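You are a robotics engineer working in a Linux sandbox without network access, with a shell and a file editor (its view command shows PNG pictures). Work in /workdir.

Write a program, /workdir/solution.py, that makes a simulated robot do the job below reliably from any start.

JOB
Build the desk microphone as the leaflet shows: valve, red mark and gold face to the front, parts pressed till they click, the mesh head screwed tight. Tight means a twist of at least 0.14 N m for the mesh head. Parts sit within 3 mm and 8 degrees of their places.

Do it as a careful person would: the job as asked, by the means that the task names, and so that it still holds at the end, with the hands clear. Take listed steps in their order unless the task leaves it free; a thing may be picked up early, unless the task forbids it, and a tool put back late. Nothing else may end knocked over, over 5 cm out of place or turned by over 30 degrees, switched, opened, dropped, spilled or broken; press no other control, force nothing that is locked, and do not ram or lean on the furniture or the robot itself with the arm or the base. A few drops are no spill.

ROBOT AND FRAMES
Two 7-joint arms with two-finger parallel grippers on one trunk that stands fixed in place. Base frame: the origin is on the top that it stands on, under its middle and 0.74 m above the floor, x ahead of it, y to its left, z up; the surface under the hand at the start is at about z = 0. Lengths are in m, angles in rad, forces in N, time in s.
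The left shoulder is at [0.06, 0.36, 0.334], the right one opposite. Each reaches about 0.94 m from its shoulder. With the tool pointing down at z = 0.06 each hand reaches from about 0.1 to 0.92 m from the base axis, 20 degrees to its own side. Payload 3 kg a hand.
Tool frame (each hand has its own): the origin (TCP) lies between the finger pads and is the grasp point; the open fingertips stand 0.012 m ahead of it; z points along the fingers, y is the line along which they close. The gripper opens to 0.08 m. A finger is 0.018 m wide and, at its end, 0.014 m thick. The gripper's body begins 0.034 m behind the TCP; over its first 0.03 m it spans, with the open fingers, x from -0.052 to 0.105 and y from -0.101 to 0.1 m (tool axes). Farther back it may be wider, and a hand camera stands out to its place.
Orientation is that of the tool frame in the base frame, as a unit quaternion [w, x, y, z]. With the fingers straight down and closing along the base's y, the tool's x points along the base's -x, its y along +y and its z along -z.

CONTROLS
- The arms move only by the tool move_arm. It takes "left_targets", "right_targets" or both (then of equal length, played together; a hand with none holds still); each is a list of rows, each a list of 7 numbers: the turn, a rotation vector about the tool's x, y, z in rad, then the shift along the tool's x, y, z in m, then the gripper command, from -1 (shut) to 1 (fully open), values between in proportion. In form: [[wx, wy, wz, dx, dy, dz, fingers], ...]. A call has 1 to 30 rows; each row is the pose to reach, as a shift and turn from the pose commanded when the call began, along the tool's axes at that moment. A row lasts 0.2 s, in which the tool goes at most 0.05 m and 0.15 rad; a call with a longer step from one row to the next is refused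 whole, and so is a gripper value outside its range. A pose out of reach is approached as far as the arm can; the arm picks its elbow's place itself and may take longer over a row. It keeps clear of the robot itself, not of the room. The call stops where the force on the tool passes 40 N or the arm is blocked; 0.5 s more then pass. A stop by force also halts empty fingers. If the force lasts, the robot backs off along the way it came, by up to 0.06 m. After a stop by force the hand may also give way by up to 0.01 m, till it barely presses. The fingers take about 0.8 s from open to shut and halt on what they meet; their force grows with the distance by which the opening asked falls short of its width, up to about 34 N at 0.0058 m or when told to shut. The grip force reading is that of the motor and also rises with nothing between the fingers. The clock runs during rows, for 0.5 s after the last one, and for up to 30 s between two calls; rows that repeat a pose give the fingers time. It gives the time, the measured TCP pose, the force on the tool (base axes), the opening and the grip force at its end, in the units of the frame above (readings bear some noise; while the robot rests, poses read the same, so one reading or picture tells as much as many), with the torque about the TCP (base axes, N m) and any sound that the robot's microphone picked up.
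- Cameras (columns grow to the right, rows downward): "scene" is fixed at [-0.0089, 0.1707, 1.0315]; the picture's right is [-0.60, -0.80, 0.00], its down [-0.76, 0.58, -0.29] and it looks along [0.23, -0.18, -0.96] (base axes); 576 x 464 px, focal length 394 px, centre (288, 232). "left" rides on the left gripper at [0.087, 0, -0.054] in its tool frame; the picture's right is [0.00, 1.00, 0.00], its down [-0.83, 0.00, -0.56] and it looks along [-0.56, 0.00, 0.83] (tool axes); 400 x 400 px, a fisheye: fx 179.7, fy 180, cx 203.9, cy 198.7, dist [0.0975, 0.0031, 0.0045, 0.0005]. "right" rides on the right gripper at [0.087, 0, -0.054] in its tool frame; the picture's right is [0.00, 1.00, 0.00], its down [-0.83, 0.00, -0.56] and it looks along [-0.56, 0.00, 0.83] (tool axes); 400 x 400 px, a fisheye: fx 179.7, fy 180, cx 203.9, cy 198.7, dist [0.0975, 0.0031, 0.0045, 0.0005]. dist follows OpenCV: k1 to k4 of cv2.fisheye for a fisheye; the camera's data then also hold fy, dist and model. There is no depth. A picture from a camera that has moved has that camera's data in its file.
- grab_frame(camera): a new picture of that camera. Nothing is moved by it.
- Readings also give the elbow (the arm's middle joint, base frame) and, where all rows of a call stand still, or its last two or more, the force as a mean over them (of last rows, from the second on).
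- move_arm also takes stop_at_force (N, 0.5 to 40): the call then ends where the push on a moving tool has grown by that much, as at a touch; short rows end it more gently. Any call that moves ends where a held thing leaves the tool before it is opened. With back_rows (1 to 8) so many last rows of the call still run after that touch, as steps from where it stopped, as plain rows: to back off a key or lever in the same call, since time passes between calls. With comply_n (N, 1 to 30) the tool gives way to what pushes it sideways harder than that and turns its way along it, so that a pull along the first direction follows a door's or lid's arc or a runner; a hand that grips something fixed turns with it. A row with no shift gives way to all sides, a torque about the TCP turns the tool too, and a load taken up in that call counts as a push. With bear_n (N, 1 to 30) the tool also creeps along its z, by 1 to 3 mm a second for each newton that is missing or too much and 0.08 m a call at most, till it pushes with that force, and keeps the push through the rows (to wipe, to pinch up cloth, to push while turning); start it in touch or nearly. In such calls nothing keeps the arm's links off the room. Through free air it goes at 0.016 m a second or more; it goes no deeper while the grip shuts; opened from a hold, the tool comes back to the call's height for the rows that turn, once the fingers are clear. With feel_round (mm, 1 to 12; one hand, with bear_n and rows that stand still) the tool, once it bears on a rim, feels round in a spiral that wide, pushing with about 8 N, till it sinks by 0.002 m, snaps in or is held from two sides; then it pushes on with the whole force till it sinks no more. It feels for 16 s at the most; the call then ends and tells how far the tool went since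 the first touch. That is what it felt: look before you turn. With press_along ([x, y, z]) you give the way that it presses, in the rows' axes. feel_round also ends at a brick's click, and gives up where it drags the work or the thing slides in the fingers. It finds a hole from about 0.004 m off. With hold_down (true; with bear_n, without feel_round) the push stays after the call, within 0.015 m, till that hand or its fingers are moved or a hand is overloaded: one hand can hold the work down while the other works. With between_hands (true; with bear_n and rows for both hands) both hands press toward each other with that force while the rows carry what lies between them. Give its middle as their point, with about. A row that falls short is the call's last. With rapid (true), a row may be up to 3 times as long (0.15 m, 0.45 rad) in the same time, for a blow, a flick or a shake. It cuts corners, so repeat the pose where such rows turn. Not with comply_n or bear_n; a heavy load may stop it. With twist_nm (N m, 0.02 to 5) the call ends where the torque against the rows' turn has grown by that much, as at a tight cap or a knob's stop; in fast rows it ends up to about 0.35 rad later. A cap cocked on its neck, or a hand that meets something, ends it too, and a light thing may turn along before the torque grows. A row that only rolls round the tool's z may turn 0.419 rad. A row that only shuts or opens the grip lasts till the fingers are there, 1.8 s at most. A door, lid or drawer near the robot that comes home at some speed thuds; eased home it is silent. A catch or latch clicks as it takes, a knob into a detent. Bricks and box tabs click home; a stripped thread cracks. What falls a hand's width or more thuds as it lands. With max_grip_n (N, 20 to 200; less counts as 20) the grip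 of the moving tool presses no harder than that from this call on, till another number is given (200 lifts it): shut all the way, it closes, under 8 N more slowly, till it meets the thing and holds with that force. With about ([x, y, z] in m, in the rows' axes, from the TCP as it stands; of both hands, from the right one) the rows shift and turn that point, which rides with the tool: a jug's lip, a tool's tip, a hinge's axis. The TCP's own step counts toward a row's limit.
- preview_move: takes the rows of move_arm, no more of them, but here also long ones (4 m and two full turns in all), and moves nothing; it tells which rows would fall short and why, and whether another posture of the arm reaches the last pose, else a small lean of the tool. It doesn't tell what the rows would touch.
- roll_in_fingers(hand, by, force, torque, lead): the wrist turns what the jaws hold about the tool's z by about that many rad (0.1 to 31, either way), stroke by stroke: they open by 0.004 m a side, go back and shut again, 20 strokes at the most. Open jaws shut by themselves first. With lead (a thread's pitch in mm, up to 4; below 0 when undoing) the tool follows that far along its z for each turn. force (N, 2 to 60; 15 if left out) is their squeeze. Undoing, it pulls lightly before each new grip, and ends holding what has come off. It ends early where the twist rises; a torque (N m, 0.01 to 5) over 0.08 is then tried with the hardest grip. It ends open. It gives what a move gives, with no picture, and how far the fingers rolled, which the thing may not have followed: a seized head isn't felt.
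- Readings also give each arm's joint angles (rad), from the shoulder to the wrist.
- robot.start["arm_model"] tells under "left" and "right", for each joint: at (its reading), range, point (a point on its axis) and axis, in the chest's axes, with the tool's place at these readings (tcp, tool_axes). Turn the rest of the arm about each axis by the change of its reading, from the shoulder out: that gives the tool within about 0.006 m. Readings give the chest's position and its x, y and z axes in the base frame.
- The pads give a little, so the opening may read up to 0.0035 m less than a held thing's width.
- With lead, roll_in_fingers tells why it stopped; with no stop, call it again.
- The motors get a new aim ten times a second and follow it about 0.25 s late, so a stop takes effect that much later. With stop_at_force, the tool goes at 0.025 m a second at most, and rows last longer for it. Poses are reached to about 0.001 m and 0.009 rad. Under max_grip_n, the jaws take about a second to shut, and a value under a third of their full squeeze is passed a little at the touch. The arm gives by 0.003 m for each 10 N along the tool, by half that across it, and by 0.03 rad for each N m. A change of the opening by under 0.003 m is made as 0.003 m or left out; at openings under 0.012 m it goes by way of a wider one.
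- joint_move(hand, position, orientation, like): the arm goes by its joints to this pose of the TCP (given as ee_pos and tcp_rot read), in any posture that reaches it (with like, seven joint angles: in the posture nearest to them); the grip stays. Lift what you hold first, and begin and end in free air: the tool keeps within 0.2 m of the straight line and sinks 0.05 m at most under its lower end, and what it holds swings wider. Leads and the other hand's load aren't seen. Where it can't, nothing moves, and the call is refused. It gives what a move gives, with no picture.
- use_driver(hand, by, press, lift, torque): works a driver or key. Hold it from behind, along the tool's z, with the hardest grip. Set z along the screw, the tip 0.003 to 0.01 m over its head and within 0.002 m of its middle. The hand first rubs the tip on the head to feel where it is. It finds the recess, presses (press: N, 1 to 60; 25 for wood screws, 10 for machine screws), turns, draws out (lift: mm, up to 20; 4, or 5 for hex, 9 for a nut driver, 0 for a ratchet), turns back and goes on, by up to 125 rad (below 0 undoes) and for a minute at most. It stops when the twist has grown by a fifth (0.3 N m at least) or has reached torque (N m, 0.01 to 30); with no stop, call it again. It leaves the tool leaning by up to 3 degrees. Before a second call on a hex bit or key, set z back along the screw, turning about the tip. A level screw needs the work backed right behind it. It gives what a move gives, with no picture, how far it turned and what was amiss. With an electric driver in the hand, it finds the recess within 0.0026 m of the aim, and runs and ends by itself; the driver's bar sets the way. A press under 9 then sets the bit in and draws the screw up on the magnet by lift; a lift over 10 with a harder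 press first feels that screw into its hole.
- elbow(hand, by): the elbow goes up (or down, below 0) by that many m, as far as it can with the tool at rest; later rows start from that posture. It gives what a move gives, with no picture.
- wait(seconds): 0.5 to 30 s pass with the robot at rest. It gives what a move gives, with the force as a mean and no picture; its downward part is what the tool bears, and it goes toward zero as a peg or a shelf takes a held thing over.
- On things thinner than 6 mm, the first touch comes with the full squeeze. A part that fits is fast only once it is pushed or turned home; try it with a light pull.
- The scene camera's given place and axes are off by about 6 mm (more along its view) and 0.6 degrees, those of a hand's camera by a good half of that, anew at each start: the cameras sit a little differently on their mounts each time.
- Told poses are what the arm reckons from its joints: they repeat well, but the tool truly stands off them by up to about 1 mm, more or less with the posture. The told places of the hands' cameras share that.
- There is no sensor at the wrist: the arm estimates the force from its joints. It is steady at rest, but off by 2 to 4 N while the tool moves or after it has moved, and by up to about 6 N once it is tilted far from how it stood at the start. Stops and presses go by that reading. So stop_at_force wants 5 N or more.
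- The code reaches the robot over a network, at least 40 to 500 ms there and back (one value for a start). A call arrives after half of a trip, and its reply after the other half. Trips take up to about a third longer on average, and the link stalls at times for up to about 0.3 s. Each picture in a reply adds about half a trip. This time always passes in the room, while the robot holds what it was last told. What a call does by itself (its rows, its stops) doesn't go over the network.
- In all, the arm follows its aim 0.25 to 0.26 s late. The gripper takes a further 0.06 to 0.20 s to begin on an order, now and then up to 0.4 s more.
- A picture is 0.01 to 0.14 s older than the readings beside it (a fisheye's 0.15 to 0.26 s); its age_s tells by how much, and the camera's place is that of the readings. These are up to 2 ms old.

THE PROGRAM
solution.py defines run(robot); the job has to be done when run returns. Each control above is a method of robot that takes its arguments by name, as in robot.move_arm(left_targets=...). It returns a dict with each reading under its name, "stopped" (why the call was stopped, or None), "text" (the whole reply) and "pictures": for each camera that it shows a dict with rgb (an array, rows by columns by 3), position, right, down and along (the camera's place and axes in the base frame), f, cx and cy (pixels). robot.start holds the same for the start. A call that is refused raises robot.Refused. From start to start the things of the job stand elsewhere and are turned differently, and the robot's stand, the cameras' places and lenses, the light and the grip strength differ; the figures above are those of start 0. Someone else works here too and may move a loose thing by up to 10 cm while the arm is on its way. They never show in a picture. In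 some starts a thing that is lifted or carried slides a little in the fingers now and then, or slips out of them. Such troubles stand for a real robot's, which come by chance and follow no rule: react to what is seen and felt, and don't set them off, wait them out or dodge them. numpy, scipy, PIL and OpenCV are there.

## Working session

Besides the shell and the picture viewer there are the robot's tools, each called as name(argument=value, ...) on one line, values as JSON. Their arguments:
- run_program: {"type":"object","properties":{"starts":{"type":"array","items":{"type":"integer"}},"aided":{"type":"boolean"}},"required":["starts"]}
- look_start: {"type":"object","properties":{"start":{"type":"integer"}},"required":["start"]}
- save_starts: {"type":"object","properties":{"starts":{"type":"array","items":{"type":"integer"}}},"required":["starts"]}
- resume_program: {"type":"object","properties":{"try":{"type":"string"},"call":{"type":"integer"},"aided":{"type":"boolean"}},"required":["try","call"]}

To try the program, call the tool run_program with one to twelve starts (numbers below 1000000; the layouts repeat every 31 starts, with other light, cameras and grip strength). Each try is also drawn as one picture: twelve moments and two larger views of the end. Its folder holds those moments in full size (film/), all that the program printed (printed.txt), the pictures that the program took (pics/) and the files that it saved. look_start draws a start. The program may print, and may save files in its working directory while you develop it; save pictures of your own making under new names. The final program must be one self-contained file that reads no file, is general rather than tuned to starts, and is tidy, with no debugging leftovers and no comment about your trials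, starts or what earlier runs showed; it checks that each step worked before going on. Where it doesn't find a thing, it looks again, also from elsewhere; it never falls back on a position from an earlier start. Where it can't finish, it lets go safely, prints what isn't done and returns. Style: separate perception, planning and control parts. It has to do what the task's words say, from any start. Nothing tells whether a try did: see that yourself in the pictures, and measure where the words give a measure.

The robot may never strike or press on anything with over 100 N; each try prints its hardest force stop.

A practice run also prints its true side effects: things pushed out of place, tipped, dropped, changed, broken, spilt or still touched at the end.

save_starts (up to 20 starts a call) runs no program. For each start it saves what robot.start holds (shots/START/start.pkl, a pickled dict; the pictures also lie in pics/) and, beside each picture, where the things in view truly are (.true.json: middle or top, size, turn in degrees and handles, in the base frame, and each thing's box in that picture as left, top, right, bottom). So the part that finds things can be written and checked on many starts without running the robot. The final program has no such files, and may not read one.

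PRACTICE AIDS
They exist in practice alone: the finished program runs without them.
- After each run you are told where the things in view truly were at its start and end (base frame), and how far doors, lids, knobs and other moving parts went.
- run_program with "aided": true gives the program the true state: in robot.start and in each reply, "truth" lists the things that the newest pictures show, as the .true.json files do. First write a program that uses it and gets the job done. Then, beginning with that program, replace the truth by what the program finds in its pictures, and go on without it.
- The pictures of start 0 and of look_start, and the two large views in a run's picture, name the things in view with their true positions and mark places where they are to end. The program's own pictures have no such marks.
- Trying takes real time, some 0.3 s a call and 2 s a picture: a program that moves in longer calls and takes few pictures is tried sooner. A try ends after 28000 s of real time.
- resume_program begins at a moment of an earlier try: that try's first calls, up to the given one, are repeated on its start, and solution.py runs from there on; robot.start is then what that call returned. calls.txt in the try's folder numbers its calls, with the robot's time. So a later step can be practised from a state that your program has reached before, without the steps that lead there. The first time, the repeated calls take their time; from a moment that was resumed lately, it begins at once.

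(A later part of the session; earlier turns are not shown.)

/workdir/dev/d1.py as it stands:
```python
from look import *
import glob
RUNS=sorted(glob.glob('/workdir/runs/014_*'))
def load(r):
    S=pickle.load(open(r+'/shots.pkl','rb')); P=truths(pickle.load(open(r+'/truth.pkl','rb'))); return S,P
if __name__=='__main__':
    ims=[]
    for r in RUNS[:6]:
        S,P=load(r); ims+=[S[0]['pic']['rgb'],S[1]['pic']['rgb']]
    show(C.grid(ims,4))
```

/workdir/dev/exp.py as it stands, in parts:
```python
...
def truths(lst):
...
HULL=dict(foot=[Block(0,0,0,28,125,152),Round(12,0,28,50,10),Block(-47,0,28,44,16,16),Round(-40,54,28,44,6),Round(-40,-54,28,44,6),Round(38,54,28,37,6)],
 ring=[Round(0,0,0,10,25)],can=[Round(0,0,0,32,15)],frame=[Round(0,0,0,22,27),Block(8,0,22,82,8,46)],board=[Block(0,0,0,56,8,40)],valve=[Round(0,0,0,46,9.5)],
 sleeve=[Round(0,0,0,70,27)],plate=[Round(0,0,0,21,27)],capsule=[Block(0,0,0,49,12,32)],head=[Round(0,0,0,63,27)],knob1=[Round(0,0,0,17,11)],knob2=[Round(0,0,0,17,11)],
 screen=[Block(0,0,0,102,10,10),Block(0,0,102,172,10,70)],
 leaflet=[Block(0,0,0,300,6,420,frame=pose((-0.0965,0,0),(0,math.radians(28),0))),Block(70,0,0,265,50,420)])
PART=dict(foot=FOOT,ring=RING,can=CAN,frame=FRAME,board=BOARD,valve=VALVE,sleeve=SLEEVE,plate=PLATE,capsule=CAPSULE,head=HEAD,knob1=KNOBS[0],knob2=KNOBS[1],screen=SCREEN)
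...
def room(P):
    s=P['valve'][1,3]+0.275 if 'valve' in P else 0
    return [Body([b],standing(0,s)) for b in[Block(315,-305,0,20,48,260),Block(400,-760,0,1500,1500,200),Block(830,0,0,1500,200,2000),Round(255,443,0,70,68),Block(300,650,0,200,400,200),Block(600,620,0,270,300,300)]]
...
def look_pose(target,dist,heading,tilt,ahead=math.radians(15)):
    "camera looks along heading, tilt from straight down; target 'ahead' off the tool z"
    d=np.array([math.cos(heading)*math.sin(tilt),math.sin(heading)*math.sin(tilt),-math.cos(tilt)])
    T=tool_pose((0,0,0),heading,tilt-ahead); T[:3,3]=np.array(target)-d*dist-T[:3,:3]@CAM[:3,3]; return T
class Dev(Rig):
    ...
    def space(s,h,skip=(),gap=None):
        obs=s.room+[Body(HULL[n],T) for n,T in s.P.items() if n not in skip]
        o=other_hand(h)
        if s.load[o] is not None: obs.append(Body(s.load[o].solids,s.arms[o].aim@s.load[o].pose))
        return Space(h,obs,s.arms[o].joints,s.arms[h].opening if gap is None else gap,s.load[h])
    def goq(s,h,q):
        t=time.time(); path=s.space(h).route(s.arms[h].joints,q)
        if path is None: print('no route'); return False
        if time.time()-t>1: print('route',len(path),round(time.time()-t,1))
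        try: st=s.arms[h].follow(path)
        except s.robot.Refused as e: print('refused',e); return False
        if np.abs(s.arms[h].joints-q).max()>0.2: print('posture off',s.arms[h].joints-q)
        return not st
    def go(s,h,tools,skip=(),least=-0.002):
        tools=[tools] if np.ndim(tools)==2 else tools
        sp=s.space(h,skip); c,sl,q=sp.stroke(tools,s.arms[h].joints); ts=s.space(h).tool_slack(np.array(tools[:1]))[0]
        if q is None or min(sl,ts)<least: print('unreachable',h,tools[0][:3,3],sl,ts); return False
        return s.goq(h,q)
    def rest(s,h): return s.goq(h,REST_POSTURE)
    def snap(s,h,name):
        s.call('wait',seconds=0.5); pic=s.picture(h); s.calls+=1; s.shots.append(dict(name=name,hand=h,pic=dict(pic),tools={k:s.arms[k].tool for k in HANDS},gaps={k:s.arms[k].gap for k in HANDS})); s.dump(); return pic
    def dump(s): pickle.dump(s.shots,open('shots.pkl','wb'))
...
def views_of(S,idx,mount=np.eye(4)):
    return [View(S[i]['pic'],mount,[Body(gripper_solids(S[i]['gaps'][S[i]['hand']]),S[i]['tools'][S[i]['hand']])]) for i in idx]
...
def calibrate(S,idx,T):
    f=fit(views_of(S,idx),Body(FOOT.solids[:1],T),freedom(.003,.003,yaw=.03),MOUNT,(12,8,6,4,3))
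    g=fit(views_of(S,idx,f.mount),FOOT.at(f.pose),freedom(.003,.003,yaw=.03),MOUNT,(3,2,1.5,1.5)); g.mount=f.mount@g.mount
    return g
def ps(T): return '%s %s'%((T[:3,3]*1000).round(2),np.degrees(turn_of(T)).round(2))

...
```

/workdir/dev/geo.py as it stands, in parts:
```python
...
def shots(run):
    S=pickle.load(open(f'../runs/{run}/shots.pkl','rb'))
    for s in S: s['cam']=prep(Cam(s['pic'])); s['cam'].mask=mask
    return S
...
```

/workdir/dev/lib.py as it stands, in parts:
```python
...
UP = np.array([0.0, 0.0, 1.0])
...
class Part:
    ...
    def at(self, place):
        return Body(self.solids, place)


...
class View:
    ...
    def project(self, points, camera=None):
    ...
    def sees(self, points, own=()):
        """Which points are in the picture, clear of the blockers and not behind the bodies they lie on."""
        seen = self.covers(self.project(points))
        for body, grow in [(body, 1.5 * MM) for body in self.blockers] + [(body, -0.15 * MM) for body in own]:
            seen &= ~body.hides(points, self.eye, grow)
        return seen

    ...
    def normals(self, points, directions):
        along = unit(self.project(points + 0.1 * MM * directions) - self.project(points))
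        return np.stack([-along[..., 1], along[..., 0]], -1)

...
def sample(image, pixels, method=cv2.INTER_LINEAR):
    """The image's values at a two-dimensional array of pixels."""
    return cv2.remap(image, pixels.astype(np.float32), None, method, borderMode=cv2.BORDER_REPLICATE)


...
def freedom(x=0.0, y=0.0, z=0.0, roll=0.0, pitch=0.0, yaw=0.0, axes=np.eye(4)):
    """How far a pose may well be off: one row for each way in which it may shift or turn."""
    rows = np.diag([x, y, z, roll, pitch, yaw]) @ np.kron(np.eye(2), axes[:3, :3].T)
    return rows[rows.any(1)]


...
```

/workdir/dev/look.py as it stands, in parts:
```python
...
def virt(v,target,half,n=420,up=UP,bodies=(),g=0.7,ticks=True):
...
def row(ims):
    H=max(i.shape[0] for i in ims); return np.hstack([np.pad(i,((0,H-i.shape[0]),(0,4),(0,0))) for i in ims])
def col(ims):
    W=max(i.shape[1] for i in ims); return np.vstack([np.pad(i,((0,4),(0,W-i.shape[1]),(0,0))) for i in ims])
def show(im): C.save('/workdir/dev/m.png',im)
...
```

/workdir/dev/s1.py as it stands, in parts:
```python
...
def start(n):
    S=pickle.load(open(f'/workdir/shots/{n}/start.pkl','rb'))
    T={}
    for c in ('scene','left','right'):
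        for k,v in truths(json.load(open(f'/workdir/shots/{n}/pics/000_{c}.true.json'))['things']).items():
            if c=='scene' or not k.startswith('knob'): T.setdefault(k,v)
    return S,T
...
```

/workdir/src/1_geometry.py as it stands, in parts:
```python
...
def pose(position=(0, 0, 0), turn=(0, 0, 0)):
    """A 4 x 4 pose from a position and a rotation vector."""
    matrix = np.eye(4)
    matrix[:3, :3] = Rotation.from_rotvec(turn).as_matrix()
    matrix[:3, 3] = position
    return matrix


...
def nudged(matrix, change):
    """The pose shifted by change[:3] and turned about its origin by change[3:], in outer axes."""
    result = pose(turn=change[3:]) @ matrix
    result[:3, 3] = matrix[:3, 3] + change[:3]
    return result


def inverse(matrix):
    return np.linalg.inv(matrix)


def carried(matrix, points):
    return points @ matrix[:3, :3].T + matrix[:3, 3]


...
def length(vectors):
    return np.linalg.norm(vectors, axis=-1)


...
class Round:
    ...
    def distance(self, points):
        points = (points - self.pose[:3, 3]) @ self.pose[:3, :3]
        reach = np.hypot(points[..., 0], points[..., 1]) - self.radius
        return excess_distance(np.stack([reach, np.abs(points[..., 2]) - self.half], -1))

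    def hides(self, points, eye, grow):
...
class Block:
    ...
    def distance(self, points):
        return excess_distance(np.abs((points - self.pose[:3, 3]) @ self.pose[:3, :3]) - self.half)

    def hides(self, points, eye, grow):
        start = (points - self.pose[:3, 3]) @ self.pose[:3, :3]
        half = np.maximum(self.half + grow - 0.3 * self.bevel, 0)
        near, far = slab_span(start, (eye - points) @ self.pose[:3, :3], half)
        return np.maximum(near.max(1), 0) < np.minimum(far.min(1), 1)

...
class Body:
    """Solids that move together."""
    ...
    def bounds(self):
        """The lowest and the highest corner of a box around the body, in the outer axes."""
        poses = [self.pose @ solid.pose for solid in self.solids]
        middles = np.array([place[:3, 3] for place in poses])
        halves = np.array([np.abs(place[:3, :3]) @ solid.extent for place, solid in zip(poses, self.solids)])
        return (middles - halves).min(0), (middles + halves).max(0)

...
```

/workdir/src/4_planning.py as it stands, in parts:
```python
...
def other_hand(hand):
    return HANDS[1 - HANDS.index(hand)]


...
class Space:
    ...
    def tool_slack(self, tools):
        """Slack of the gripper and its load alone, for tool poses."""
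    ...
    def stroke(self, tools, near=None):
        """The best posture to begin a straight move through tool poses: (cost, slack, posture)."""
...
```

View /workdir/dev/m.png

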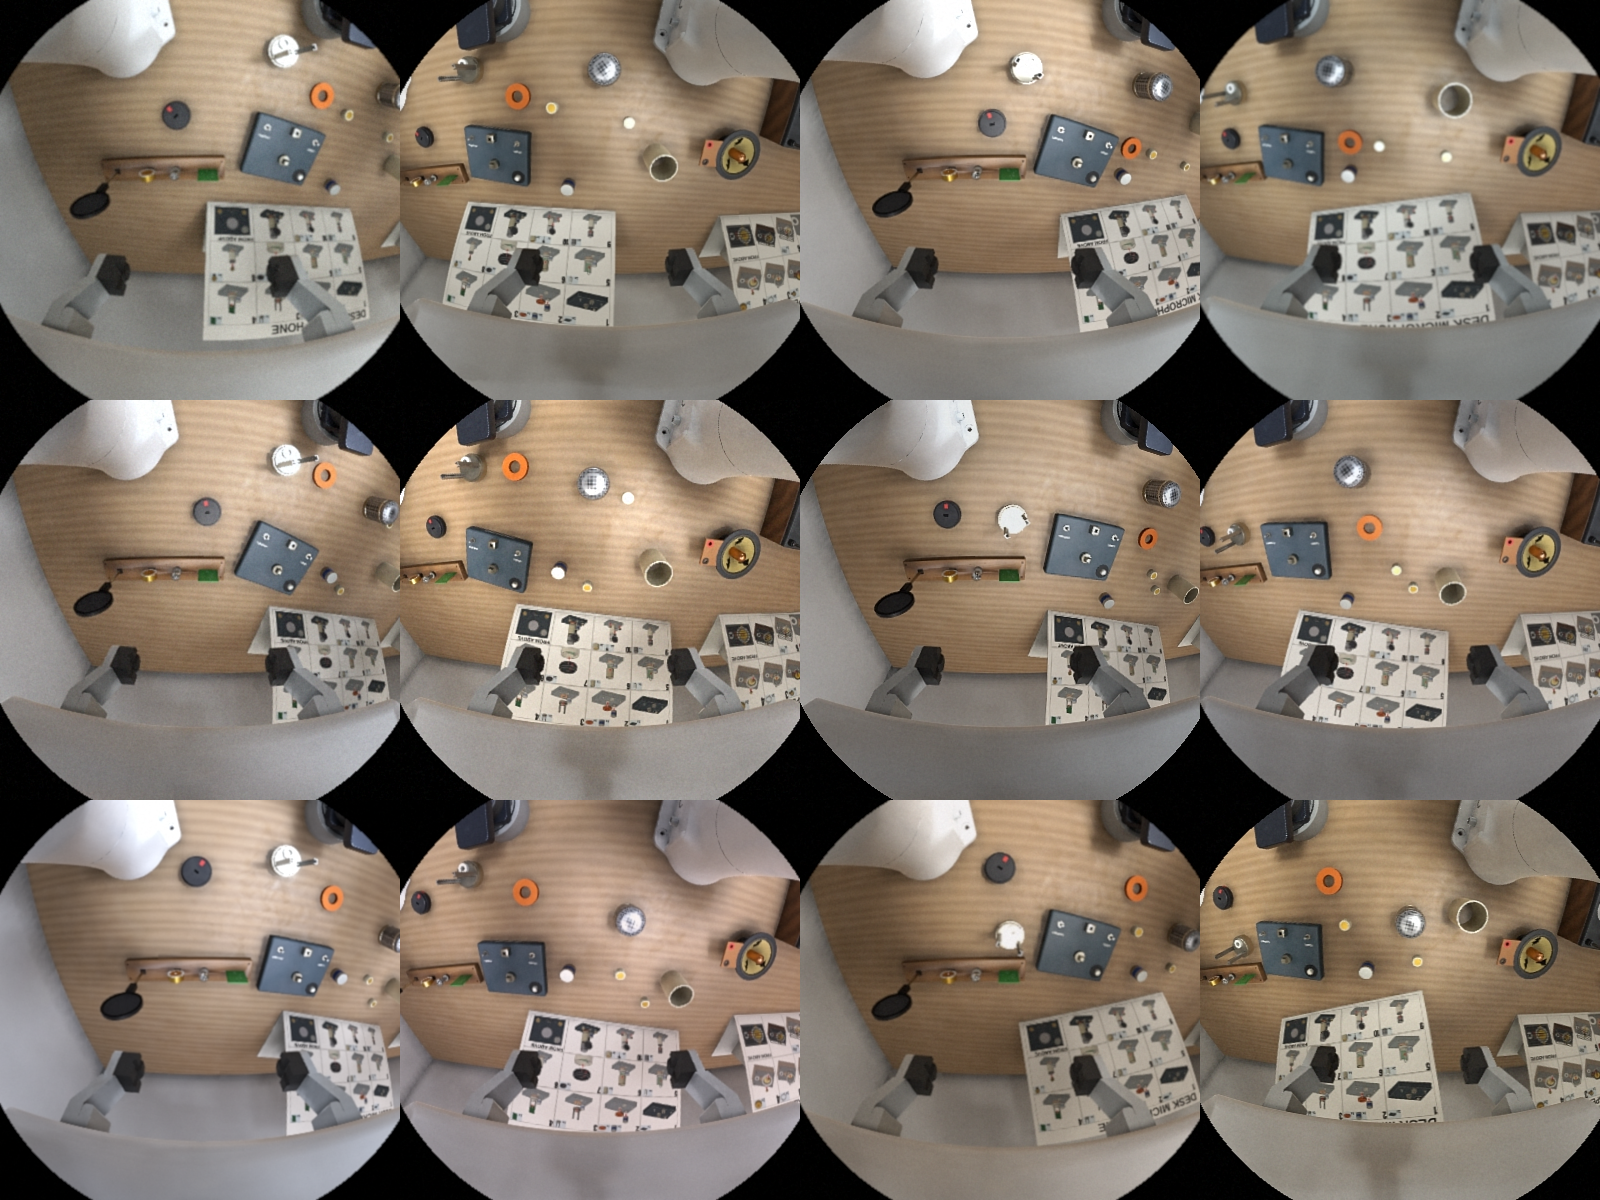

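```bash
cd /workdir/dev; cat > d2.py <<'E'
from d1 import *
def feats(v):
    l=np.log(cv2.GaussianBlur(v.rgb,(0,0),0.8)+0.03)
    f=np.stack([l.mean(-1),l[...,0]-l[...,2],l[...,1]-(l[...,0]+l[...,2])/2],-1)
    X,Y=np.meshgrid(np.linspace(0.12,0.42,25),np.linspace(-0.3,0.3,40)); pts=np.stack([X,Y,0*X],-1).reshape(-1,3); pts=pts[v.sees(pts)]
    b=sample(f,v.project(pts)[None])[0]; warm=b[:,1]; b=b[warm>np.percentile(warm,35)]
    return f-np.median(b,0),np.median(b,0)
rng=np.random.default_rng(0)
def inside(solids,n=300):
    b=Body(solids); lo,hi=b.bounds(); p=rng.uniform(lo,hi,(20000,3)); return p[b.distance(p)<-0.0007][:n]
IN={k:inside(HULL[k][:1] if k in('leaflet','foot') else HULL[k]) for k in HULL}
IN['ring']=IN['ring'][length(IN['ring'][:,:2])>0.013]
ST={k:[] for k in list(IN)+['bench']}; DATA=[]
for r in RUNS:
    S,P=load(r); V=[None]*len(S)
    for h in HANDS:
        idx=[i for i,s in enumerate(S) if s['hand']==h]
        g=calibrate(S,idx[1:],P['foot']); 
        for i in idx: V[i]=views_of(S,[i],g.mount)[0]
        print(r[-2:],h,ps(g.mount),'foot err',ps(inverse(P['foot'])@g.pose),round(g.support,2))
    DATA.append((r,S,P,V))
    for v in V:
        f,b=feats(v)
        for k,T in P.items():
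            pts=carried(T,IN[k]); ok=v.sees(pts)
            for m,U in P.items():
                if m!=k: ok&=~Body(HULL[m],U).hides(pts,v.eye,0.002)
            if ok.sum()>50: ST[k].append(sample(f,v.project(pts[ok])[None])[0])
        pts=rng.uniform((0.15,-0.3,0),(0.42,0.3,0),(300,3)); ok=v.sees(pts)
        for m,U in P.items(): ok&=~Body(HULL[m],U).hides(pts,v.eye,0.01)
        ST['bench'].append(sample(f,v.project(pts[ok])[None])[0])
pickle.dump(DATA,open('D14.pkl','wb'))
for k,l in ST.items():
    a=np.vstack(l); print('%-8s'%k,len(l),*[np.percentile(a[:,j],[5,25,50,75,95]).round(2) for j in range(3)])
E
time python d2.py
```

```text
31 left [ 0.22 -1.1  -5.96] [-0.13 -0.1   0.08] foot err [-0.76 -0.7   0.  ] [0.   0.   0.14] 0.98
31 right [ 4.18 -1.21  6.69] [-0.4  -0.08  0.03] foot err [-0.52  0.21  0.  ] [0.   0.   0.47] 0.97
35 left [-1.53  2.62 -0.7 ] [-0.16  0.23 -0.04] foot err [ 0.32 -1.55  0.  ] [0.   0.   0.53] 0.96
35 right [0.03 2.25 3.29] [-0.21  0.01  0.06] foot err [-0.59 -0.19  0.  ] [0.   0.   0.43] 0.96
36 left [-2.18 -1.69 -4.42] [-0.56  0.38 -0.56] foot err [-0.66 -0.15  0.  ] [ 0.    0.   -0.11] 0.98
36 right [ 0.6   1.21 -3.56] [-0.1   0.17 -0.45] foot err [-0.04  0.7   0.  ] [ 0.    0.   -0.01] 0.96
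37 left [ 0.89  2.63 -0.34] [ 0.1   0.26 -0.11] foot err [0.94 1.49 0.  ] [0.   0.   0.43] 0.97
37 right [-2.45  1.36 -3.3 ] [-0.2   0.29 -0.01] foot err [0.71 0.43 0.  ] [0.   0.   0.28] 0.96
39 left [ 0.66 -0.97 -2.62] [ 0.1  -0.12  0.09] foot err [-0.59  0.8   0.  ] [0.  0.  0.2] 0.97
39 right [-3.97  0.22  2.83] [-0.08 -0.   -0.08] foot err [ 0.87 -0.34  0.  ] [0.   0.   0.24] 0.96
42 left [ 2.45 -0.68 -6.28] [-0.25  0.34 -0.16] foot err [-0.65  0.9   0.  ] [ 0.    0.   -0.07] 0.98
42 right [ 1.07 -0.76  3.93] [0.09 0.04 0.02] foot err [-0.18 -0.2   0.  ] [0.   0.   0.21] 0.94
46 left [-1.78  3.46 -8.09] [ 0.12 -0.21  0.34] foot err [-1.5 -0.7  0. ] [0.   0.   0.53] 0.98
46 right [ 0.25 -1.75 -2.22] [-0.14  0.53  0.26] foot err [0.41 0.26 0.  ] [0.  0.  0.2] 0.96
48 left [ 1.31 -1.45 -0.97] [-0.16  0.54 -0.09] foot err [-0.71 -0.98  0.  ] [ 0.    0.   -0.38] 0.99
48 right [-0.82  4.21  1.75] [-0.26 -0.12  0.52] foot err [-0.11 -0.44  0.  ] [ 0.    0.   -0.39] 0.97
52 left [-1.59 -0.22  0.03] [-0.3   0.33 -0.42] foot err [-0.94  1.02  0.  ] [0.   0.   0.64] 0.98
52 right [2.72 0.99 5.47] [-0.29  0.35 -0.08] foot err [-0.1  -0.22  0.  ] [0.   0.   0.47] 0.97
54 left [ 0.64 -2.78  4.31] [0.12 0.33 0.27] foot err [ 1.61 -1.21  0.  ] [0.  0.  0.3] 0.98
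54 right [ 0.57  0.77 -5.81] [-0.56  0.2   0.05] foot err [ 0.19 -0.69  0.  ] [0. 0. 0.] 0.96
56 left [ 1.64 -0.04  0.36] [-0.45  0.44  0.06] foot err [ 1.   -0.76  0.  ] [ 0.    0.   -0.06] 0.99
56 right [-0.16 -1.91 -4.45] [-0.3   0.26 -0.07] foot err [-0.45 -0.15  0.  ] [0.   0.   0.16] 0.95
58 left [ 1.01  2.99 -5.17] [-0.11  0.34 -0.15] foot err [-0.29  0.17  0.  ] [ 0.    0.   -0.31] 0.97
58 right [ 1.05  0.24 -0.46] [-0.51  0.2   0.05] foot err [-0.12 -0.3   0.  ] [ 0.   0.  -0.6] 0.97
foot     144 [-0.81 -0.53 -0.36 -0.22  0.02] [-0.66 -0.62 -0.58 -0.54 -0.35] [-0.03 -0.02 -0.01 -0.01  0.  ]
ring     128 [-1.08 -0.31 -0.08  0.06  0.18] [0.38 0.56 0.74 0.89 1.14] [-0.03  0.    0.02  0.04  0.09]
can      129 [-1.01 -0.66 -0.28  0.26  0.74] [-1.1  -0.48 -0.37 -0.27 -0.1 ] [-0.17 -0.11 -0.03 -0.01 -0.  ]
frame    109 [-0.68 -0.42 -0.26  0.01  0.61] [-0.39 -0.28 -0.23 -0.11  0.14] [-0.02 -0.01  0.    0.01  0.03]
board    115 [-1.25 -1.04 -0.87 -0.73 -0.54] [-0.48 -0.33 -0.19  0.    0.5 ] [-0.06  0.37  0.51  0.61  0.72]
valve    94 [-0.84 -0.54 -0.31 -0.07  0.2 ] [-0.38 -0.3  -0.21 -0.12  0.06] [-0.03 -0.02 -0.02 -0.01 -0.  ]
sleeve   55 [-0.68 -0.32 -0.14 -0.04  0.12] [-0.23 -0.1  -0.06 -0.03  0.  ] [-0.02  0.01  0.02  0.03  0.04]
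plate    79 [-1.57 -1.02 -0.78 -0.61 -0.26] [-0.48 -0.45 -0.41 -0.33 -0.02] [-0.18 -0.06 -0.05 -0.04 -0.03]
capsule  89 [-1.29 -0.59 -0.29  0.03  0.51] [-0.12  0.09  0.26  0.54  0.91] [-0.03  0.03  0.09  0.18  0.29]
head     73 [-0.85 -0.62 -0.42 -0.03  0.49] [-0.46 -0.4  -0.16 -0.08 -0.01] [-0.05 -0.04 -0.03 -0.02 -0.01]
knob1    110 [-0.36 -0.1   0.12  0.29  0.53] [-0.25 -0.16 -0.1  -0.01  0.43] [0.   0.02 0.02 0.07 0.22]
knob2    82 [-0.37 -0.17  0.    0.16  0.47] [-0.22 -0.14 -0.1  -0.05  0.18] [0.   0.02 0.02 0.04 0.13]
screen   37 [-1.67 -1.37 -1.2  -0.9  -0.35] [-0.43 -0.36 -0.31 -0.11  0.1 ] [-0.06 -0.04 -0.03 -0.02  0.01]
leaflet  94 [-0.71 -0.01  0.28  0.37  0.51] [-0.43 -0.35 -0.32 -0.29 -0.21] [-0.03 -0.02 -0.02 -0.01  0.  ]
bench    144 [-0.33 -0.06  0.05  0.15  0.29] [-0.1  -0.04 -0.01  0.02  0.06] [-0.02 -0.01 -0.    0.    0.01]
real	0m11.652s
user	0m9.784s
sys	0m2.055s
```

```bash
cd /workdir/dev; cat > d3.py <<'E'
from look import *
import json
P=truths(json.load(open('../shots/9/pics/000_scene.true.json'))['things'])
S0=pickle.load(open('../runs/010_start9/shots.pkl','rb'))
M={'left':calibrate(S0,range(5),P['foot']).mount,'right':calibrate(S0,range(5,10),P['foot']).mount}
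SH={}
for r in ('010','011','012'):
    S=pickle.load(open(f'../runs/{r}_start9/shots.pkl','rb'))
    for i,s in enumerate(S): SH[s['name']]=(views_of(S,[i],M[s['hand']])[0],s)
if __name__=='__main__':
    print(list(SH)); ims=[]
    for n in sys.argv[1:]:
        v,s=SH[n+' hover']; part=PART[n]
        f=fit([v],part.at(P[n]),freedom(.002,.002,yaw=0.02*part.keyed)); print(n,ps(P[n]),ps(f.pose),round(f.support,2))
        lo,hi=part.at(np.eye(4)).bounds(); half=max(hi-lo)*0.7
        c=carried(f.pose,(lo+hi)/2)
        T=s['tools'][s['hand']]; v2,s2=SH[n+' held']; T2=s2['tools'][s['hand']]
        B=nudged(f.pose,np.array([0,0,T2[2,3]-T[2,3]+0.05,0,0,0]))
        ims.append(col([virt(v,c,half,380),virt(v,c,half,380,bodies=[part.at(f.pose)]),virt(v2,carried(B,(lo+hi)/2),half,380,bodies=[part.at(B)])]))
    show(row(ims))
E
python d3.py can head knob1 valve
```

```text
['foot', 'ring hover', 'ring held', 'ring over', 'ring near', 'ring in', 'ring after', 'can hover', 'can held', 'can over', 'can near', 'can in', 'can after', 'frame hover', 'frame held', 'frame over', 'frame near', 'frame in', 'frame after', 'board hover', 'board held', 'board over', 'board near', 'board in', 'board after', 'valve hover', 'valve held', 'valve over', 'valve near', 'valve in', 'valve after', 'sleeve hover', 'sleeve held', 'sleeve over', 'sleeve near', 'sleeve in', 'sleeve after', 'plate hover', 'plate held', 'plate over', 'plate near', 'plate in', 'plate after', 'capsule hover', 'capsule held', 'capsule over', 'capsule near', 'capsule in', 'capsule after', 'head hover', 'head held', 'head over', 'head near', 'head in', 'head after', 'head side', 'screwed', 'knob1 hover', 'knob1 held', 'knob1 over', 'knob1 near', 'knob1 in', 'knob1 after', 'knob2 hover', 'knob2 held', 'knob2 over', 'knob2 near',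 'knob2 in', 'knob2 after', 'screen hover', 'screen held', 'screen over', 'screen near', 'screen in', 'screen after']
can [285.  79.   0.] [  0.   0. -16.] [284.9   78.03   0.  ] [  0.   0. -16.] 0.55
head [144. 108.   0.] [  0.   0. -28.] [144.69 107.71   0.  ] [  0.   0. -28.] 0.55
knob1 [297. 129.   0.] [ 0.  0. 11.] [296.83 128.82   0.  ] [ 0.  0. 11.] 0.9
valve [ 315. -275.   15.] [0. 0. 0.] [ 315.69 -275.99   15.  ] [0. 0. 0.] 0.81
```

View /workdir/dev/m.png

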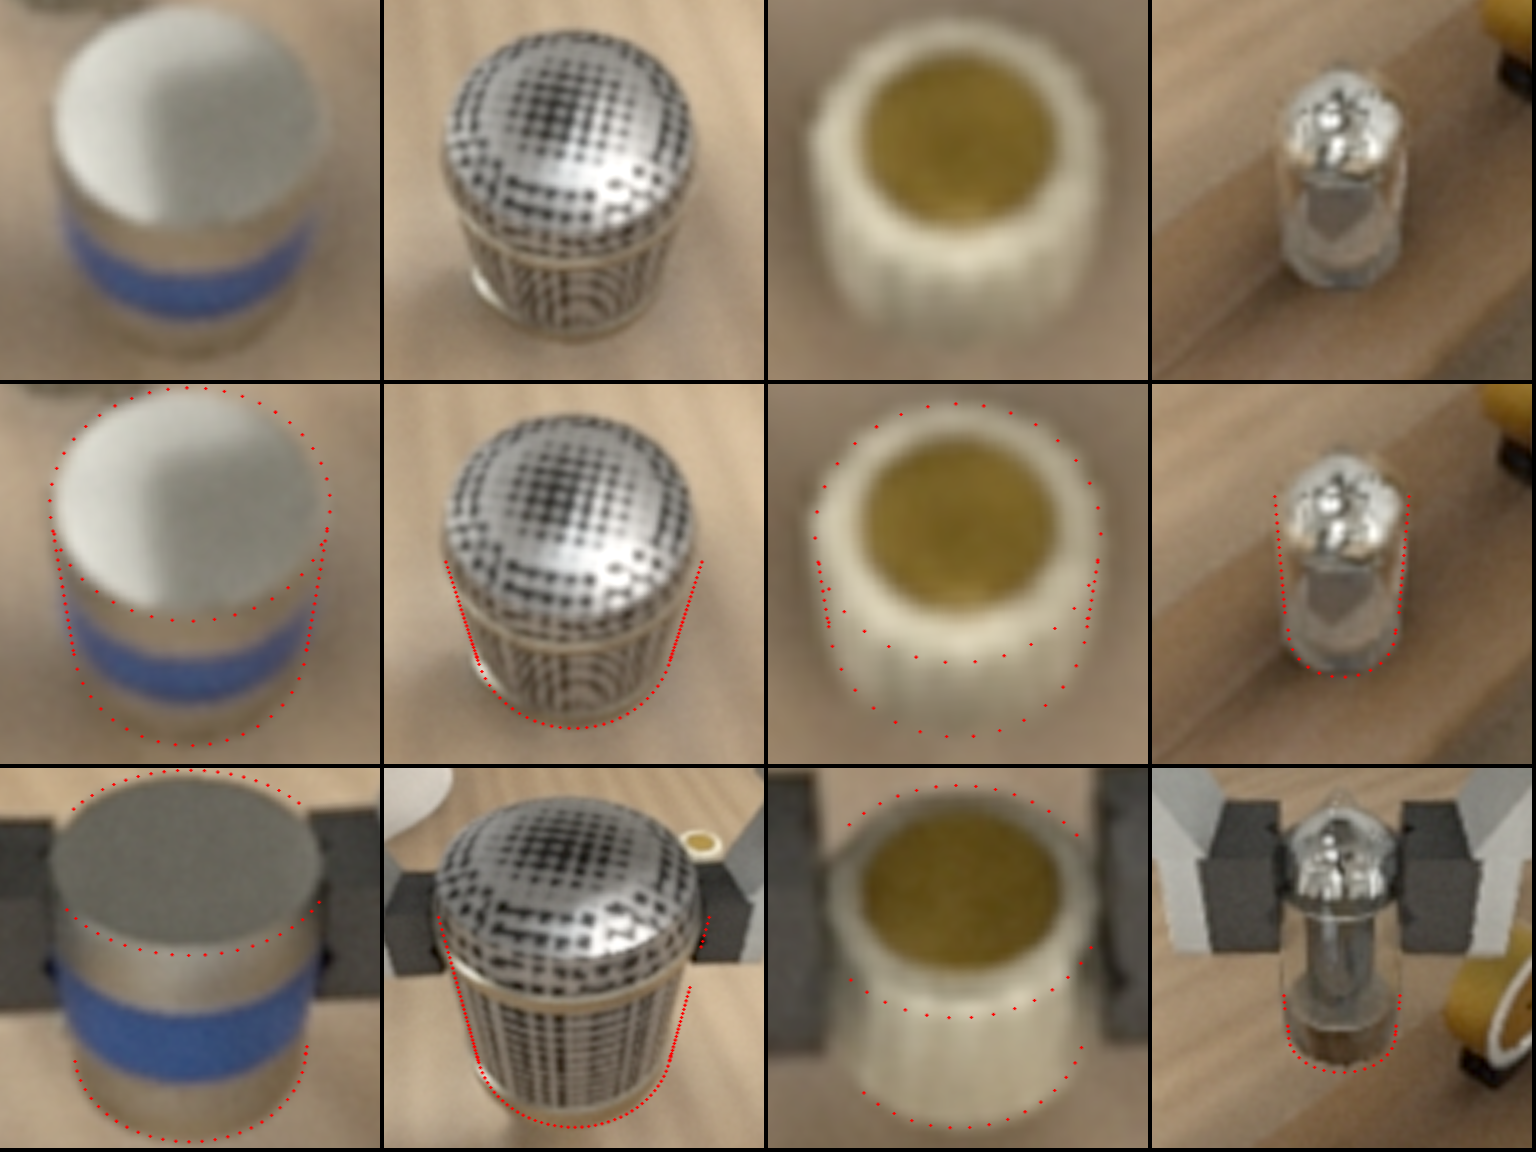

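```bash
cd /workdir/dev; cat > d4.py <<'E'
from look import *
import d3
DATA=pickle.load(open('D14.pkl','rb'))
OBS={}
for r,S,P,V in DATA:
    for h in HANDS:
        vs=[v for v,s in zip(V,S) if s['hand']==h]
        F=fit(vs[1:],FOOT.at(P['foot']),freedom(.003,.003,yaw=.03)).pose; d=F[:3,3]-P['foot'][:3,3]
        for k,T in P.items():
            for v in vs:
                c=T[:3,3]+d+UP*0.01
                if length(v.eye-c)<0.27 and v.sees(c[None])[0] and not any(Body(HULL[m],U).hides(c[None],v.eye,0.008)[0] for m,U in P.items() if m!=k):
                    OBS.setdefault(k.rstrip('12'),[]).append((v,pose(d)@T))
def accum(obs,R,Z,near=True):
    r,z=np.meshgrid(np.arange(0.5,R,0.25)*MM,np.arange(Z,-3,-0.25)*MM); acc=0*r; n=0*r
    for v,T in obs:
        gx=cv2.Sobel(v.tones,cv2.CV_32F,1,0); gy=cv2.Sobel(v.tones,cv2.CV_32F,0,1)
        e=v.eye-T[:3,3]; a0=math.atan2(e[1],e[0])
        for a in a0+np.radians([-80,-60,-40,-20,0,20,40,60,80])+(0 if near else math.pi):
            o=np.array([math.cos(a),math.sin(a),0]); p=T[:3,3]+r[...,None]*o+z[...,None]*UP
            uv=v.project(p); nn=v.normals(p,np.cross(UP,o))
            g=length(sample(gx,uv)*nn[...,:1]+sample(gy,uv)*nn[...,1:]); acc+=np.sqrt(g)
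    acc-=acc.min(); im=cv2.applyColorMap((acc/acc.max()*255).astype(np.uint8),cv2.COLORMAP_TURBO)[...,::-1]
    im=cv2.resize(im,None,fx=2,fy=2,interpolation=cv2.INTER_LINEAR)
    for x in range(5,R,5):
        for y in range(0,Z,5): cv2.circle(im,(int((x-0.5)*8),int((Z-y)*8)),1,(255,255,255),-1)
        cv2.putText(im,str(x),(int((x-0.5)*8)-6,10),0,0.33,(255,255,255),1)
    for y in range(0,Z,5): cv2.putText(im,str(y),(0,int((Z-y)*8)+4),0,0.33,(255,255,255),1)
    return im
if __name__=='__main__':
    print({k:len(o) for k,o in OBS.items()})
    L=[('can',20,38),('knob',16,23),('head',32,68),('sleeve',32,75),('plate',32,27),('frame',32,35),('valve',14,52)]
    show(col([row([accum(OBS[k][:50],R,Z,near) for k,R,Z in L]) for near in (True,False)]))
E
time python d4.py
```

```text
{'foot': 120, 'ring': 58, 'board': 53, 'can': 45, 'knob': 29, 'frame': 39, 'valve': 3, 'plate': 11, 'head': 3}Traceback (most recent call last):
  File "/workdir/dev/d4.py", line 33, in <module>
    show(col([row([accum(OBS[k][:50],R,Z,near) for k,R,Z in L]) for near in (True,False)]))
                         ~~~^^^
KeyError: 'sleeve'

real	0m5.078s
user	0m4.785s
sys	0m0.468s
```

View /workdir/dev/m.png

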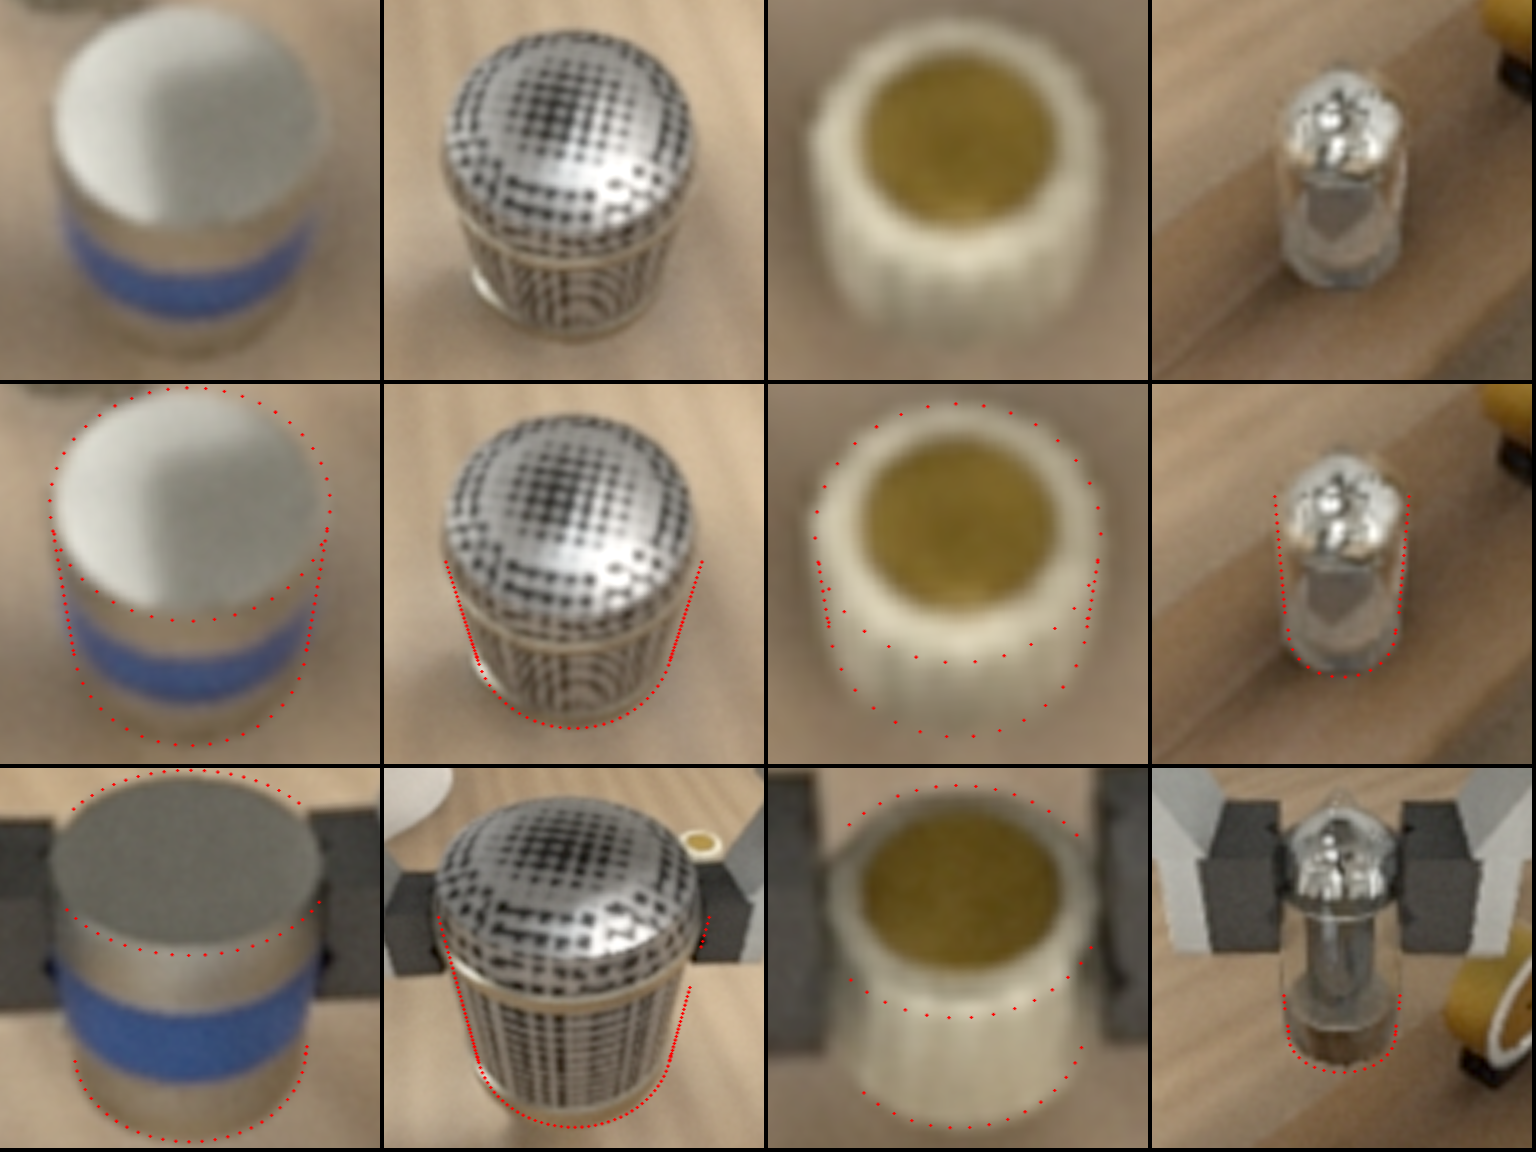

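```bash
cd /workdir; cat > solution.py <<'E'
import sys; sys.path.insert(0,'/workdir/dev')
from exp import *
LOOKS=((0,25,.16,20),(70,25,.16,25),(140,20,.14,15),(70,10,.2,5),(-30,35,.14,30))
def run(robot):
    P=truths(robot.start['truth']); d=Dev(robot,P)
    pickle.dump(robot.start['truth'],open('truth.pkl','wb'))
    foot=P['foot'][:3,3]+UP*0.028
    for h,s,names in (('left',-1,'frame plate board valve capsule screen'),('right',1,'ring can knob1 head sleeve')):
        d.rest(other_hand(h))
        for hd,tilt,dist,ahead in LOOKS:
            if d.go(h,look_pose(foot,dist+0.03,math.radians(hd*s),math.radians(tilt),math.radians(ahead))): d.snap(h,'cal')
        for n in names.split():
            lo,hi=PART[n].at(P[n]).bounds(); c=(lo+hi)/2; k=0
            for hd,tilt in ((0,20),(30,50),(60,35),(90,55),(120,25),(150,50),(180,35),(-30,40),(-60,55),(-90,30),(0,60)):
                for dist,ahead in ((0.11,20),(0.12,0),(0.14,10),(0.17,10)):
                    T=look_pose(c,dist+(0.05 if n=='screen' else 0),math.radians(hd*s),math.radians(tilt),math.radians(ahead))
                    sp=d.space(h)
                    if sp.tool_slack(T[None])[0]<0.006: continue
                    cst,sl,q=sp.stroke([T],d.arms[h].joints)
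                    if q is None or sl<0.004 or cst>2.2: continue
                    if d.goq(h,q): d.snap(h,n); k+=1
                    break
            print(n,k,end='; ')
E
```

```text
(no output)
```

run_program(starts=[37,54], aided=true)

```text
start 37: the program ran to its end; ended at 649 s after 366 calls; force stops 0; side effects: none; picture: runs/015_start37/film.png
truly, at the start (base frame, m): microphone foot middle [0.265, -0.053, 0.025], turned -96.0 degrees; damper ring middle [0.229, 0.114, 0.005], turned -84.0 degrees; green amplifier board middle [0.32, -0.21, 0.036], turned -90.0 degrees; body sleeve middle [0.344, 0.279, 0.035], turned -103.0 degrees; transformer can middle [0.396, 0.045, 0.016], turned -80.0 degrees; microphone frame middle [0.21, -0.204, 0.041], turned -54.0 degrees; glass valve middle [0.315, -0.275, 0.038], turned -90.0 degrees; head plate middle [0.199, -0.33, 0.011], turned -97.0 degrees; gold capsule middle [0.315, -0.33, 0.037], turned -90.0 degrees; mesh head middle [0.126, 0.095, 0.032], turned -59.0 degrees; cream knob middle [0.318, 0.166, 0.009], turned -114.0 degrees; cream knob middle [0.365, 0.203, 0.009], turned -99.0 degrees; pop screen middle [0.315, -0.405, 0.091], turned -90.0 degrees; microphone leaflet middle [0.567, 0.083, 0.133], turned -100.0 degrees
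truly, at the end (base frame, m): microphone foot middle [0.265, -0.053, 0.025], turned -96.0 degrees; green amplifier board middle [0.32, -0.21, 0.036], turned -90.0 degrees; body sleeve middle [0.344, 0.279, 0.035], turned -103.0 degrees; transformer can middle [0.396, 0.045, 0.016], turned -80.0 degrees; microphone frame middle [0.21, -0.204, 0.041], turned -54.0 degrees; glass valve middle [0.315, -0.275, 0.038], turned -90.0 degrees; head plate middle [0.199, -0.33, 0.011], turned -97.0 degrees; gold capsule middle [0.315, -0.33, 0.037], turned -90.0 degrees; mesh head middle [0.126, 0.095, 0.032], turned -59.0 degrees; cream knob middle [0.318, 0.166, 0.009], turned -114.0 degrees; cream knob middle [0.365, 0.203, 0.009], turned -99.0 degrees; pop screen middle [0.315, -0.405, 0.091], turned -90.0 degrees; torn woofer middle [0.255, 0.443, 0.035], turned -90.0 degrees; microphone leaflet middle [0.567, 0.083, 0.133], turned -100.0 degrees
frame 9; refused it found no way there; nothing moved
refused it found no way there; nothing moved
refused it found no way there; nothing moved
plate 0; board 10; valve 9; capsule 6; screen 6; ring 10; can 10; knob1 11; head 8; sleeve 10;

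start 54: the program ran to its end; ended at 509 s after 352 calls; force stops 0; side effects: none; picture: runs/015_start54/film.png
truly, at the start (base frame, m): microphone foot middle [0.237, -0.061, 0.025], turned -95.0 degrees; damper ring middle [0.218, 0.067, 0.005], turned -105.0 degrees; green amplifier board middle [0.32, -0.21, 0.036], turned -90.0 degrees; body sleeve middle [0.215, 0.268, 0.035], turned -70.0 degrees; transformer can middle [0.311, 0.098, 0.016], turned -67.0 degrees; microphone frame middle [0.132, -0.207, 0.041], turned -77.0 degrees; glass valve middle [0.315, -0.275, 0.038], turned -90.0 degrees; head plate middle [0.24, -0.279, 0.011], turned -113.0 degrees; gold capsule middle [0.315, -0.33, 0.037], turned -90.0 degrees; mesh head middle [0.189, 0.181, 0.032], turned -112.0 degrees; cream knob middle [0.288, 0.149, 0.009], turned -86.0 degrees; cream knob middle [0.309, 0.239, 0.009], turned -64.0 degrees; pop screen middle [0.315, -0.405, 0.091], turned -90.0 degrees; microphone leaflet middle [0.527, 0.12, 0.133], turned -105.0 degrees
truly, at the end (base frame, m): microphone foot middle [0.237, -0.061, 0.025], turned -95.0 degrees; damper ring middle [0.218, 0.067, 0.005], turned -105.0 degrees; green amplifier board middle [0.32, -0.21, 0.036], turned -90.0 degrees; body sleeve middle [0.215, 0.268, 0.035], turned -70.0 degrees; transformer can middle [0.311, 0.098, 0.016], turned -67.0 degrees; microphone frame middle [0.113, -0.202, 0.041], turned -108.0 degrees; glass valve middle [0.315, -0.275, 0.038], turned -90.0 degrees; head plate middle [0.24, -0.279, 0.011], turned -113.0 degrees; gold capsule middle [0.315, -0.33, 0.037], turned -90.0 degrees; mesh head middle [0.128, 0.198, 0.032], turned -110.0 degrees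; cream knob middle [0.288, 0.149, 0.009], turned -86.0 degrees; cream knob middle [0.309, 0.239, 0.009], turned -64.0 degrees; pop screen middle [0.315, -0.405, 0.091], turned -90.0 degrees; torn woofer middle [0.255, 0.443, 0.035], turned -90.0 degrees; microphone leaflet middle [0.527, 0.12, 0.133], turned -105.0 degrees
refused it found no way there; nothing moved
refused it found no way there; nothing moved
refused it found no way there; nothing moved
frame 4; refused it found no way there; nothing moved
plate 6; board 11; valve 9; capsule 6; screen 6; ring 9; can 10; knob1 9; route 5 5.2
refused it found no way there; nothing moved
head 8; refused it found no way there; nothing moved
refused it found no way there; nothing moved
refused it found no way there; nothing moved
sleeve 5;
```

```bash
cd /workdir/dev; cat > d5.py <<'E'
from look import *
import glob
OBS={}
for r in sorted(glob.glob('/workdir/runs/015_*')):
    S=pickle.load(open(r+'/shots.pkl','rb')); P=truths(pickle.load(open(r+'/truth.pkl','rb')))
    for h in HANDS:
        g=calibrate(S,[i for i,s in enumerate(S) if s['hand']==h and s['name']=='cal'],P['foot'])
        for n in PART:
            idx=[i for i,s in enumerate(S) if s['hand']==h and s['name']==n]
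            if not idx or (r.endswith('54') and n in('frame','head')): continue
            V=views_of(S,idx,g.mount)
            for v in V: v.blockers+=[Body(HULL[m],U) for m,U in P.items() if m!=n]+[room(P)[0]]
            f=fit(V,PART[n].at(P[n]),freedom(.003,.003,yaw=0.03*PART[n].keyed)); print(r[-2:],n,len(V),ps(P[n]),ps(f.pose),round(f.support,2))
            OBS.setdefault(n,[]).append((V,f.pose))
pickle.dump(OBS,open('D15.pkl','wb'))
E
python d5.py; cat > d6.py <<'E'
from look import *
OBS=pickle.load(open('D15.pkl','rb'))
def accum(obs,R,Z,near=True):
    r,z=np.meshgrid(np.arange(0.5,R,0.25)*MM,np.arange(Z,-3,-0.25)*MM); acc=0*r; n=0*r
    for V,T in obs:
      for v in V:
        gx=cv2.Sobel(v.tones,cv2.CV_32F,1,0); gy=cv2.Sobel(v.tones,cv2.CV_32F,0,1)
        e=v.eye-T[:3,3]; a0=math.atan2(e[1],e[0])
        for a in a0+np.radians([-80,-60,-40,-20,0,20,40,60,80])+(0 if near else math.pi):
            o=np.array([math.cos(a),math.sin(a),0]); p=T[:3,3]+r[...,None]*o+z[...,None]*UP
            uv=v.project(p); nn=v.normals(p,np.cross(UP,o))
            g=length(sample(gx,uv)*nn[...,:1]+sample(gy,uv)*nn[...,1:]); acc+=np.sqrt(g)
    acc-=acc.min(); im=cv2.applyColorMap((acc/acc.max()*255).astype(np.uint8),cv2.COLORMAP_TURBO)[...,::-1]
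    im=cv2.resize(im,None,fx=2,fy=2,interpolation=cv2.INTER_LINEAR)
    for x in range(5,R,5):
        for y in range(0,Z,5): cv2.circle(im,(int((x-0.5)*8),int((Z-y)*8)),1,(255,255,255),-1)
        cv2.putText(im,str(x),(int((x-0.5)*8)-6,10),0,0.33,(255,255,255),1)
    for y in range(0,Z,5): cv2.putText(im,str(y),(0,int((Z-y)*8)+4),0,0.33,(255,255,255),1)
    return im
if __name__=='__main__':
    L=[('can',20,38),('knob1',16,23),('head',32,68),('sleeve',32,75),('plate',32,27),('frame',32,35),('valve',14,52)]
    show(col([row([accum(OBS[k],R,Z,near) for k,R,Z in L]) for near in (True,False)])); print('ok')
E
python d6.py
```

```text
37 frame 9 [ 210. -204.    0.] [ 0.  0. 36.] [ 210.94 -203.39    0.  ] [ 0.    0.   36.08] 0.7
37 board 10 [ 316. -210.    8.] [0. 0. 0.] [ 318.29 -209.11    8.  ] [ 0.    0.   -0.82] 0.58
37 valve 9 [ 315. -275.   15.] [0. 0. 0.] [ 315.39 -273.69   15.  ] [0. 0. 0.] 0.74
37 capsule 6 [ 315. -330.   12.] [0. 0. 0.] [ 315.61 -329.34   12.  ] [ 0.    0.   -1.33] 0.78
37 screen 6 [ 315. -405.    5.] [0. 0. 0.] [ 315.81 -404.21    5.  ] [ 0.    0.   -0.05] 0.73
37 ring 10 [229. 114.   0.] [0. 0. 6.] [229.04 114.     0.  ] [0. 0. 6.] 0.83
37 can 10 [396.  45.   0.] [ 0.  0. 10.] [396.23  44.74   0.  ] [ 0.  0. 10.] 0.6
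37 sleeve 10 [344. 279.   0.] [  0.   0. -13.] [344.25 278.51   0.  ] [  0.   0. -13.] 0.83
37 head 8 [126.  95.   0.] [ 0.  0. 31.] [126.15  95.39   0.  ] [ 0.  0. 31.] 0.63
37 knob1 11 [318. 166.   0.] [  0.   0. -24.] [318.96 165.48   0.  ] [  0.   0. -24.] 0.62
54 board 11 [ 316. -210.    8.] [0. 0. 0.] [ 318.43 -210.76    8.  ] [ 0.    0.   -0.03] 0.49
54 valve 9 [ 315. -275.   15.] [0. 0. 0.] [ 316.26 -275.83   15.  ] [0. 0. 0.] 0.75
54 plate 6 [ 240. -279.    0.] [  0.   0. -23.] [ 241.08 -279.99    0.  ] [  0.     0.   -22.63] 0.64
54 capsule 6 [ 315. -330.   12.] [0. 0. 0.] [ 316.62 -331.31   12.  ] [ 0.    0.   -1.06] 0.62
54 screen 6 [ 315. -405.    5.] [0. 0. 0.] [ 316.33 -405.7     5.  ] [0.   0.   0.15] 0.5
54 ring 9 [218.  67.   0.] [  0.   0. -15.] [217.99  66.62   0.  ] [  0.   0. -15.] 0.87
54 can 10 [311.  98.   0.] [ 0.  0. 23.] [310.83  97.95   0.  ] [ 0.  0. 23.] 0.55
54 sleeve 5 [215. 268.   0.] [ 0.  0. 20.] [215.66 267.5    0.  ] [ 0.  0. 20.] 0.85
54 knob1 9 [288. 149.   0.] [0. 0. 4.] [288.17 149.04   0.  ] [0. 0. 4.] 0.63
ok
```

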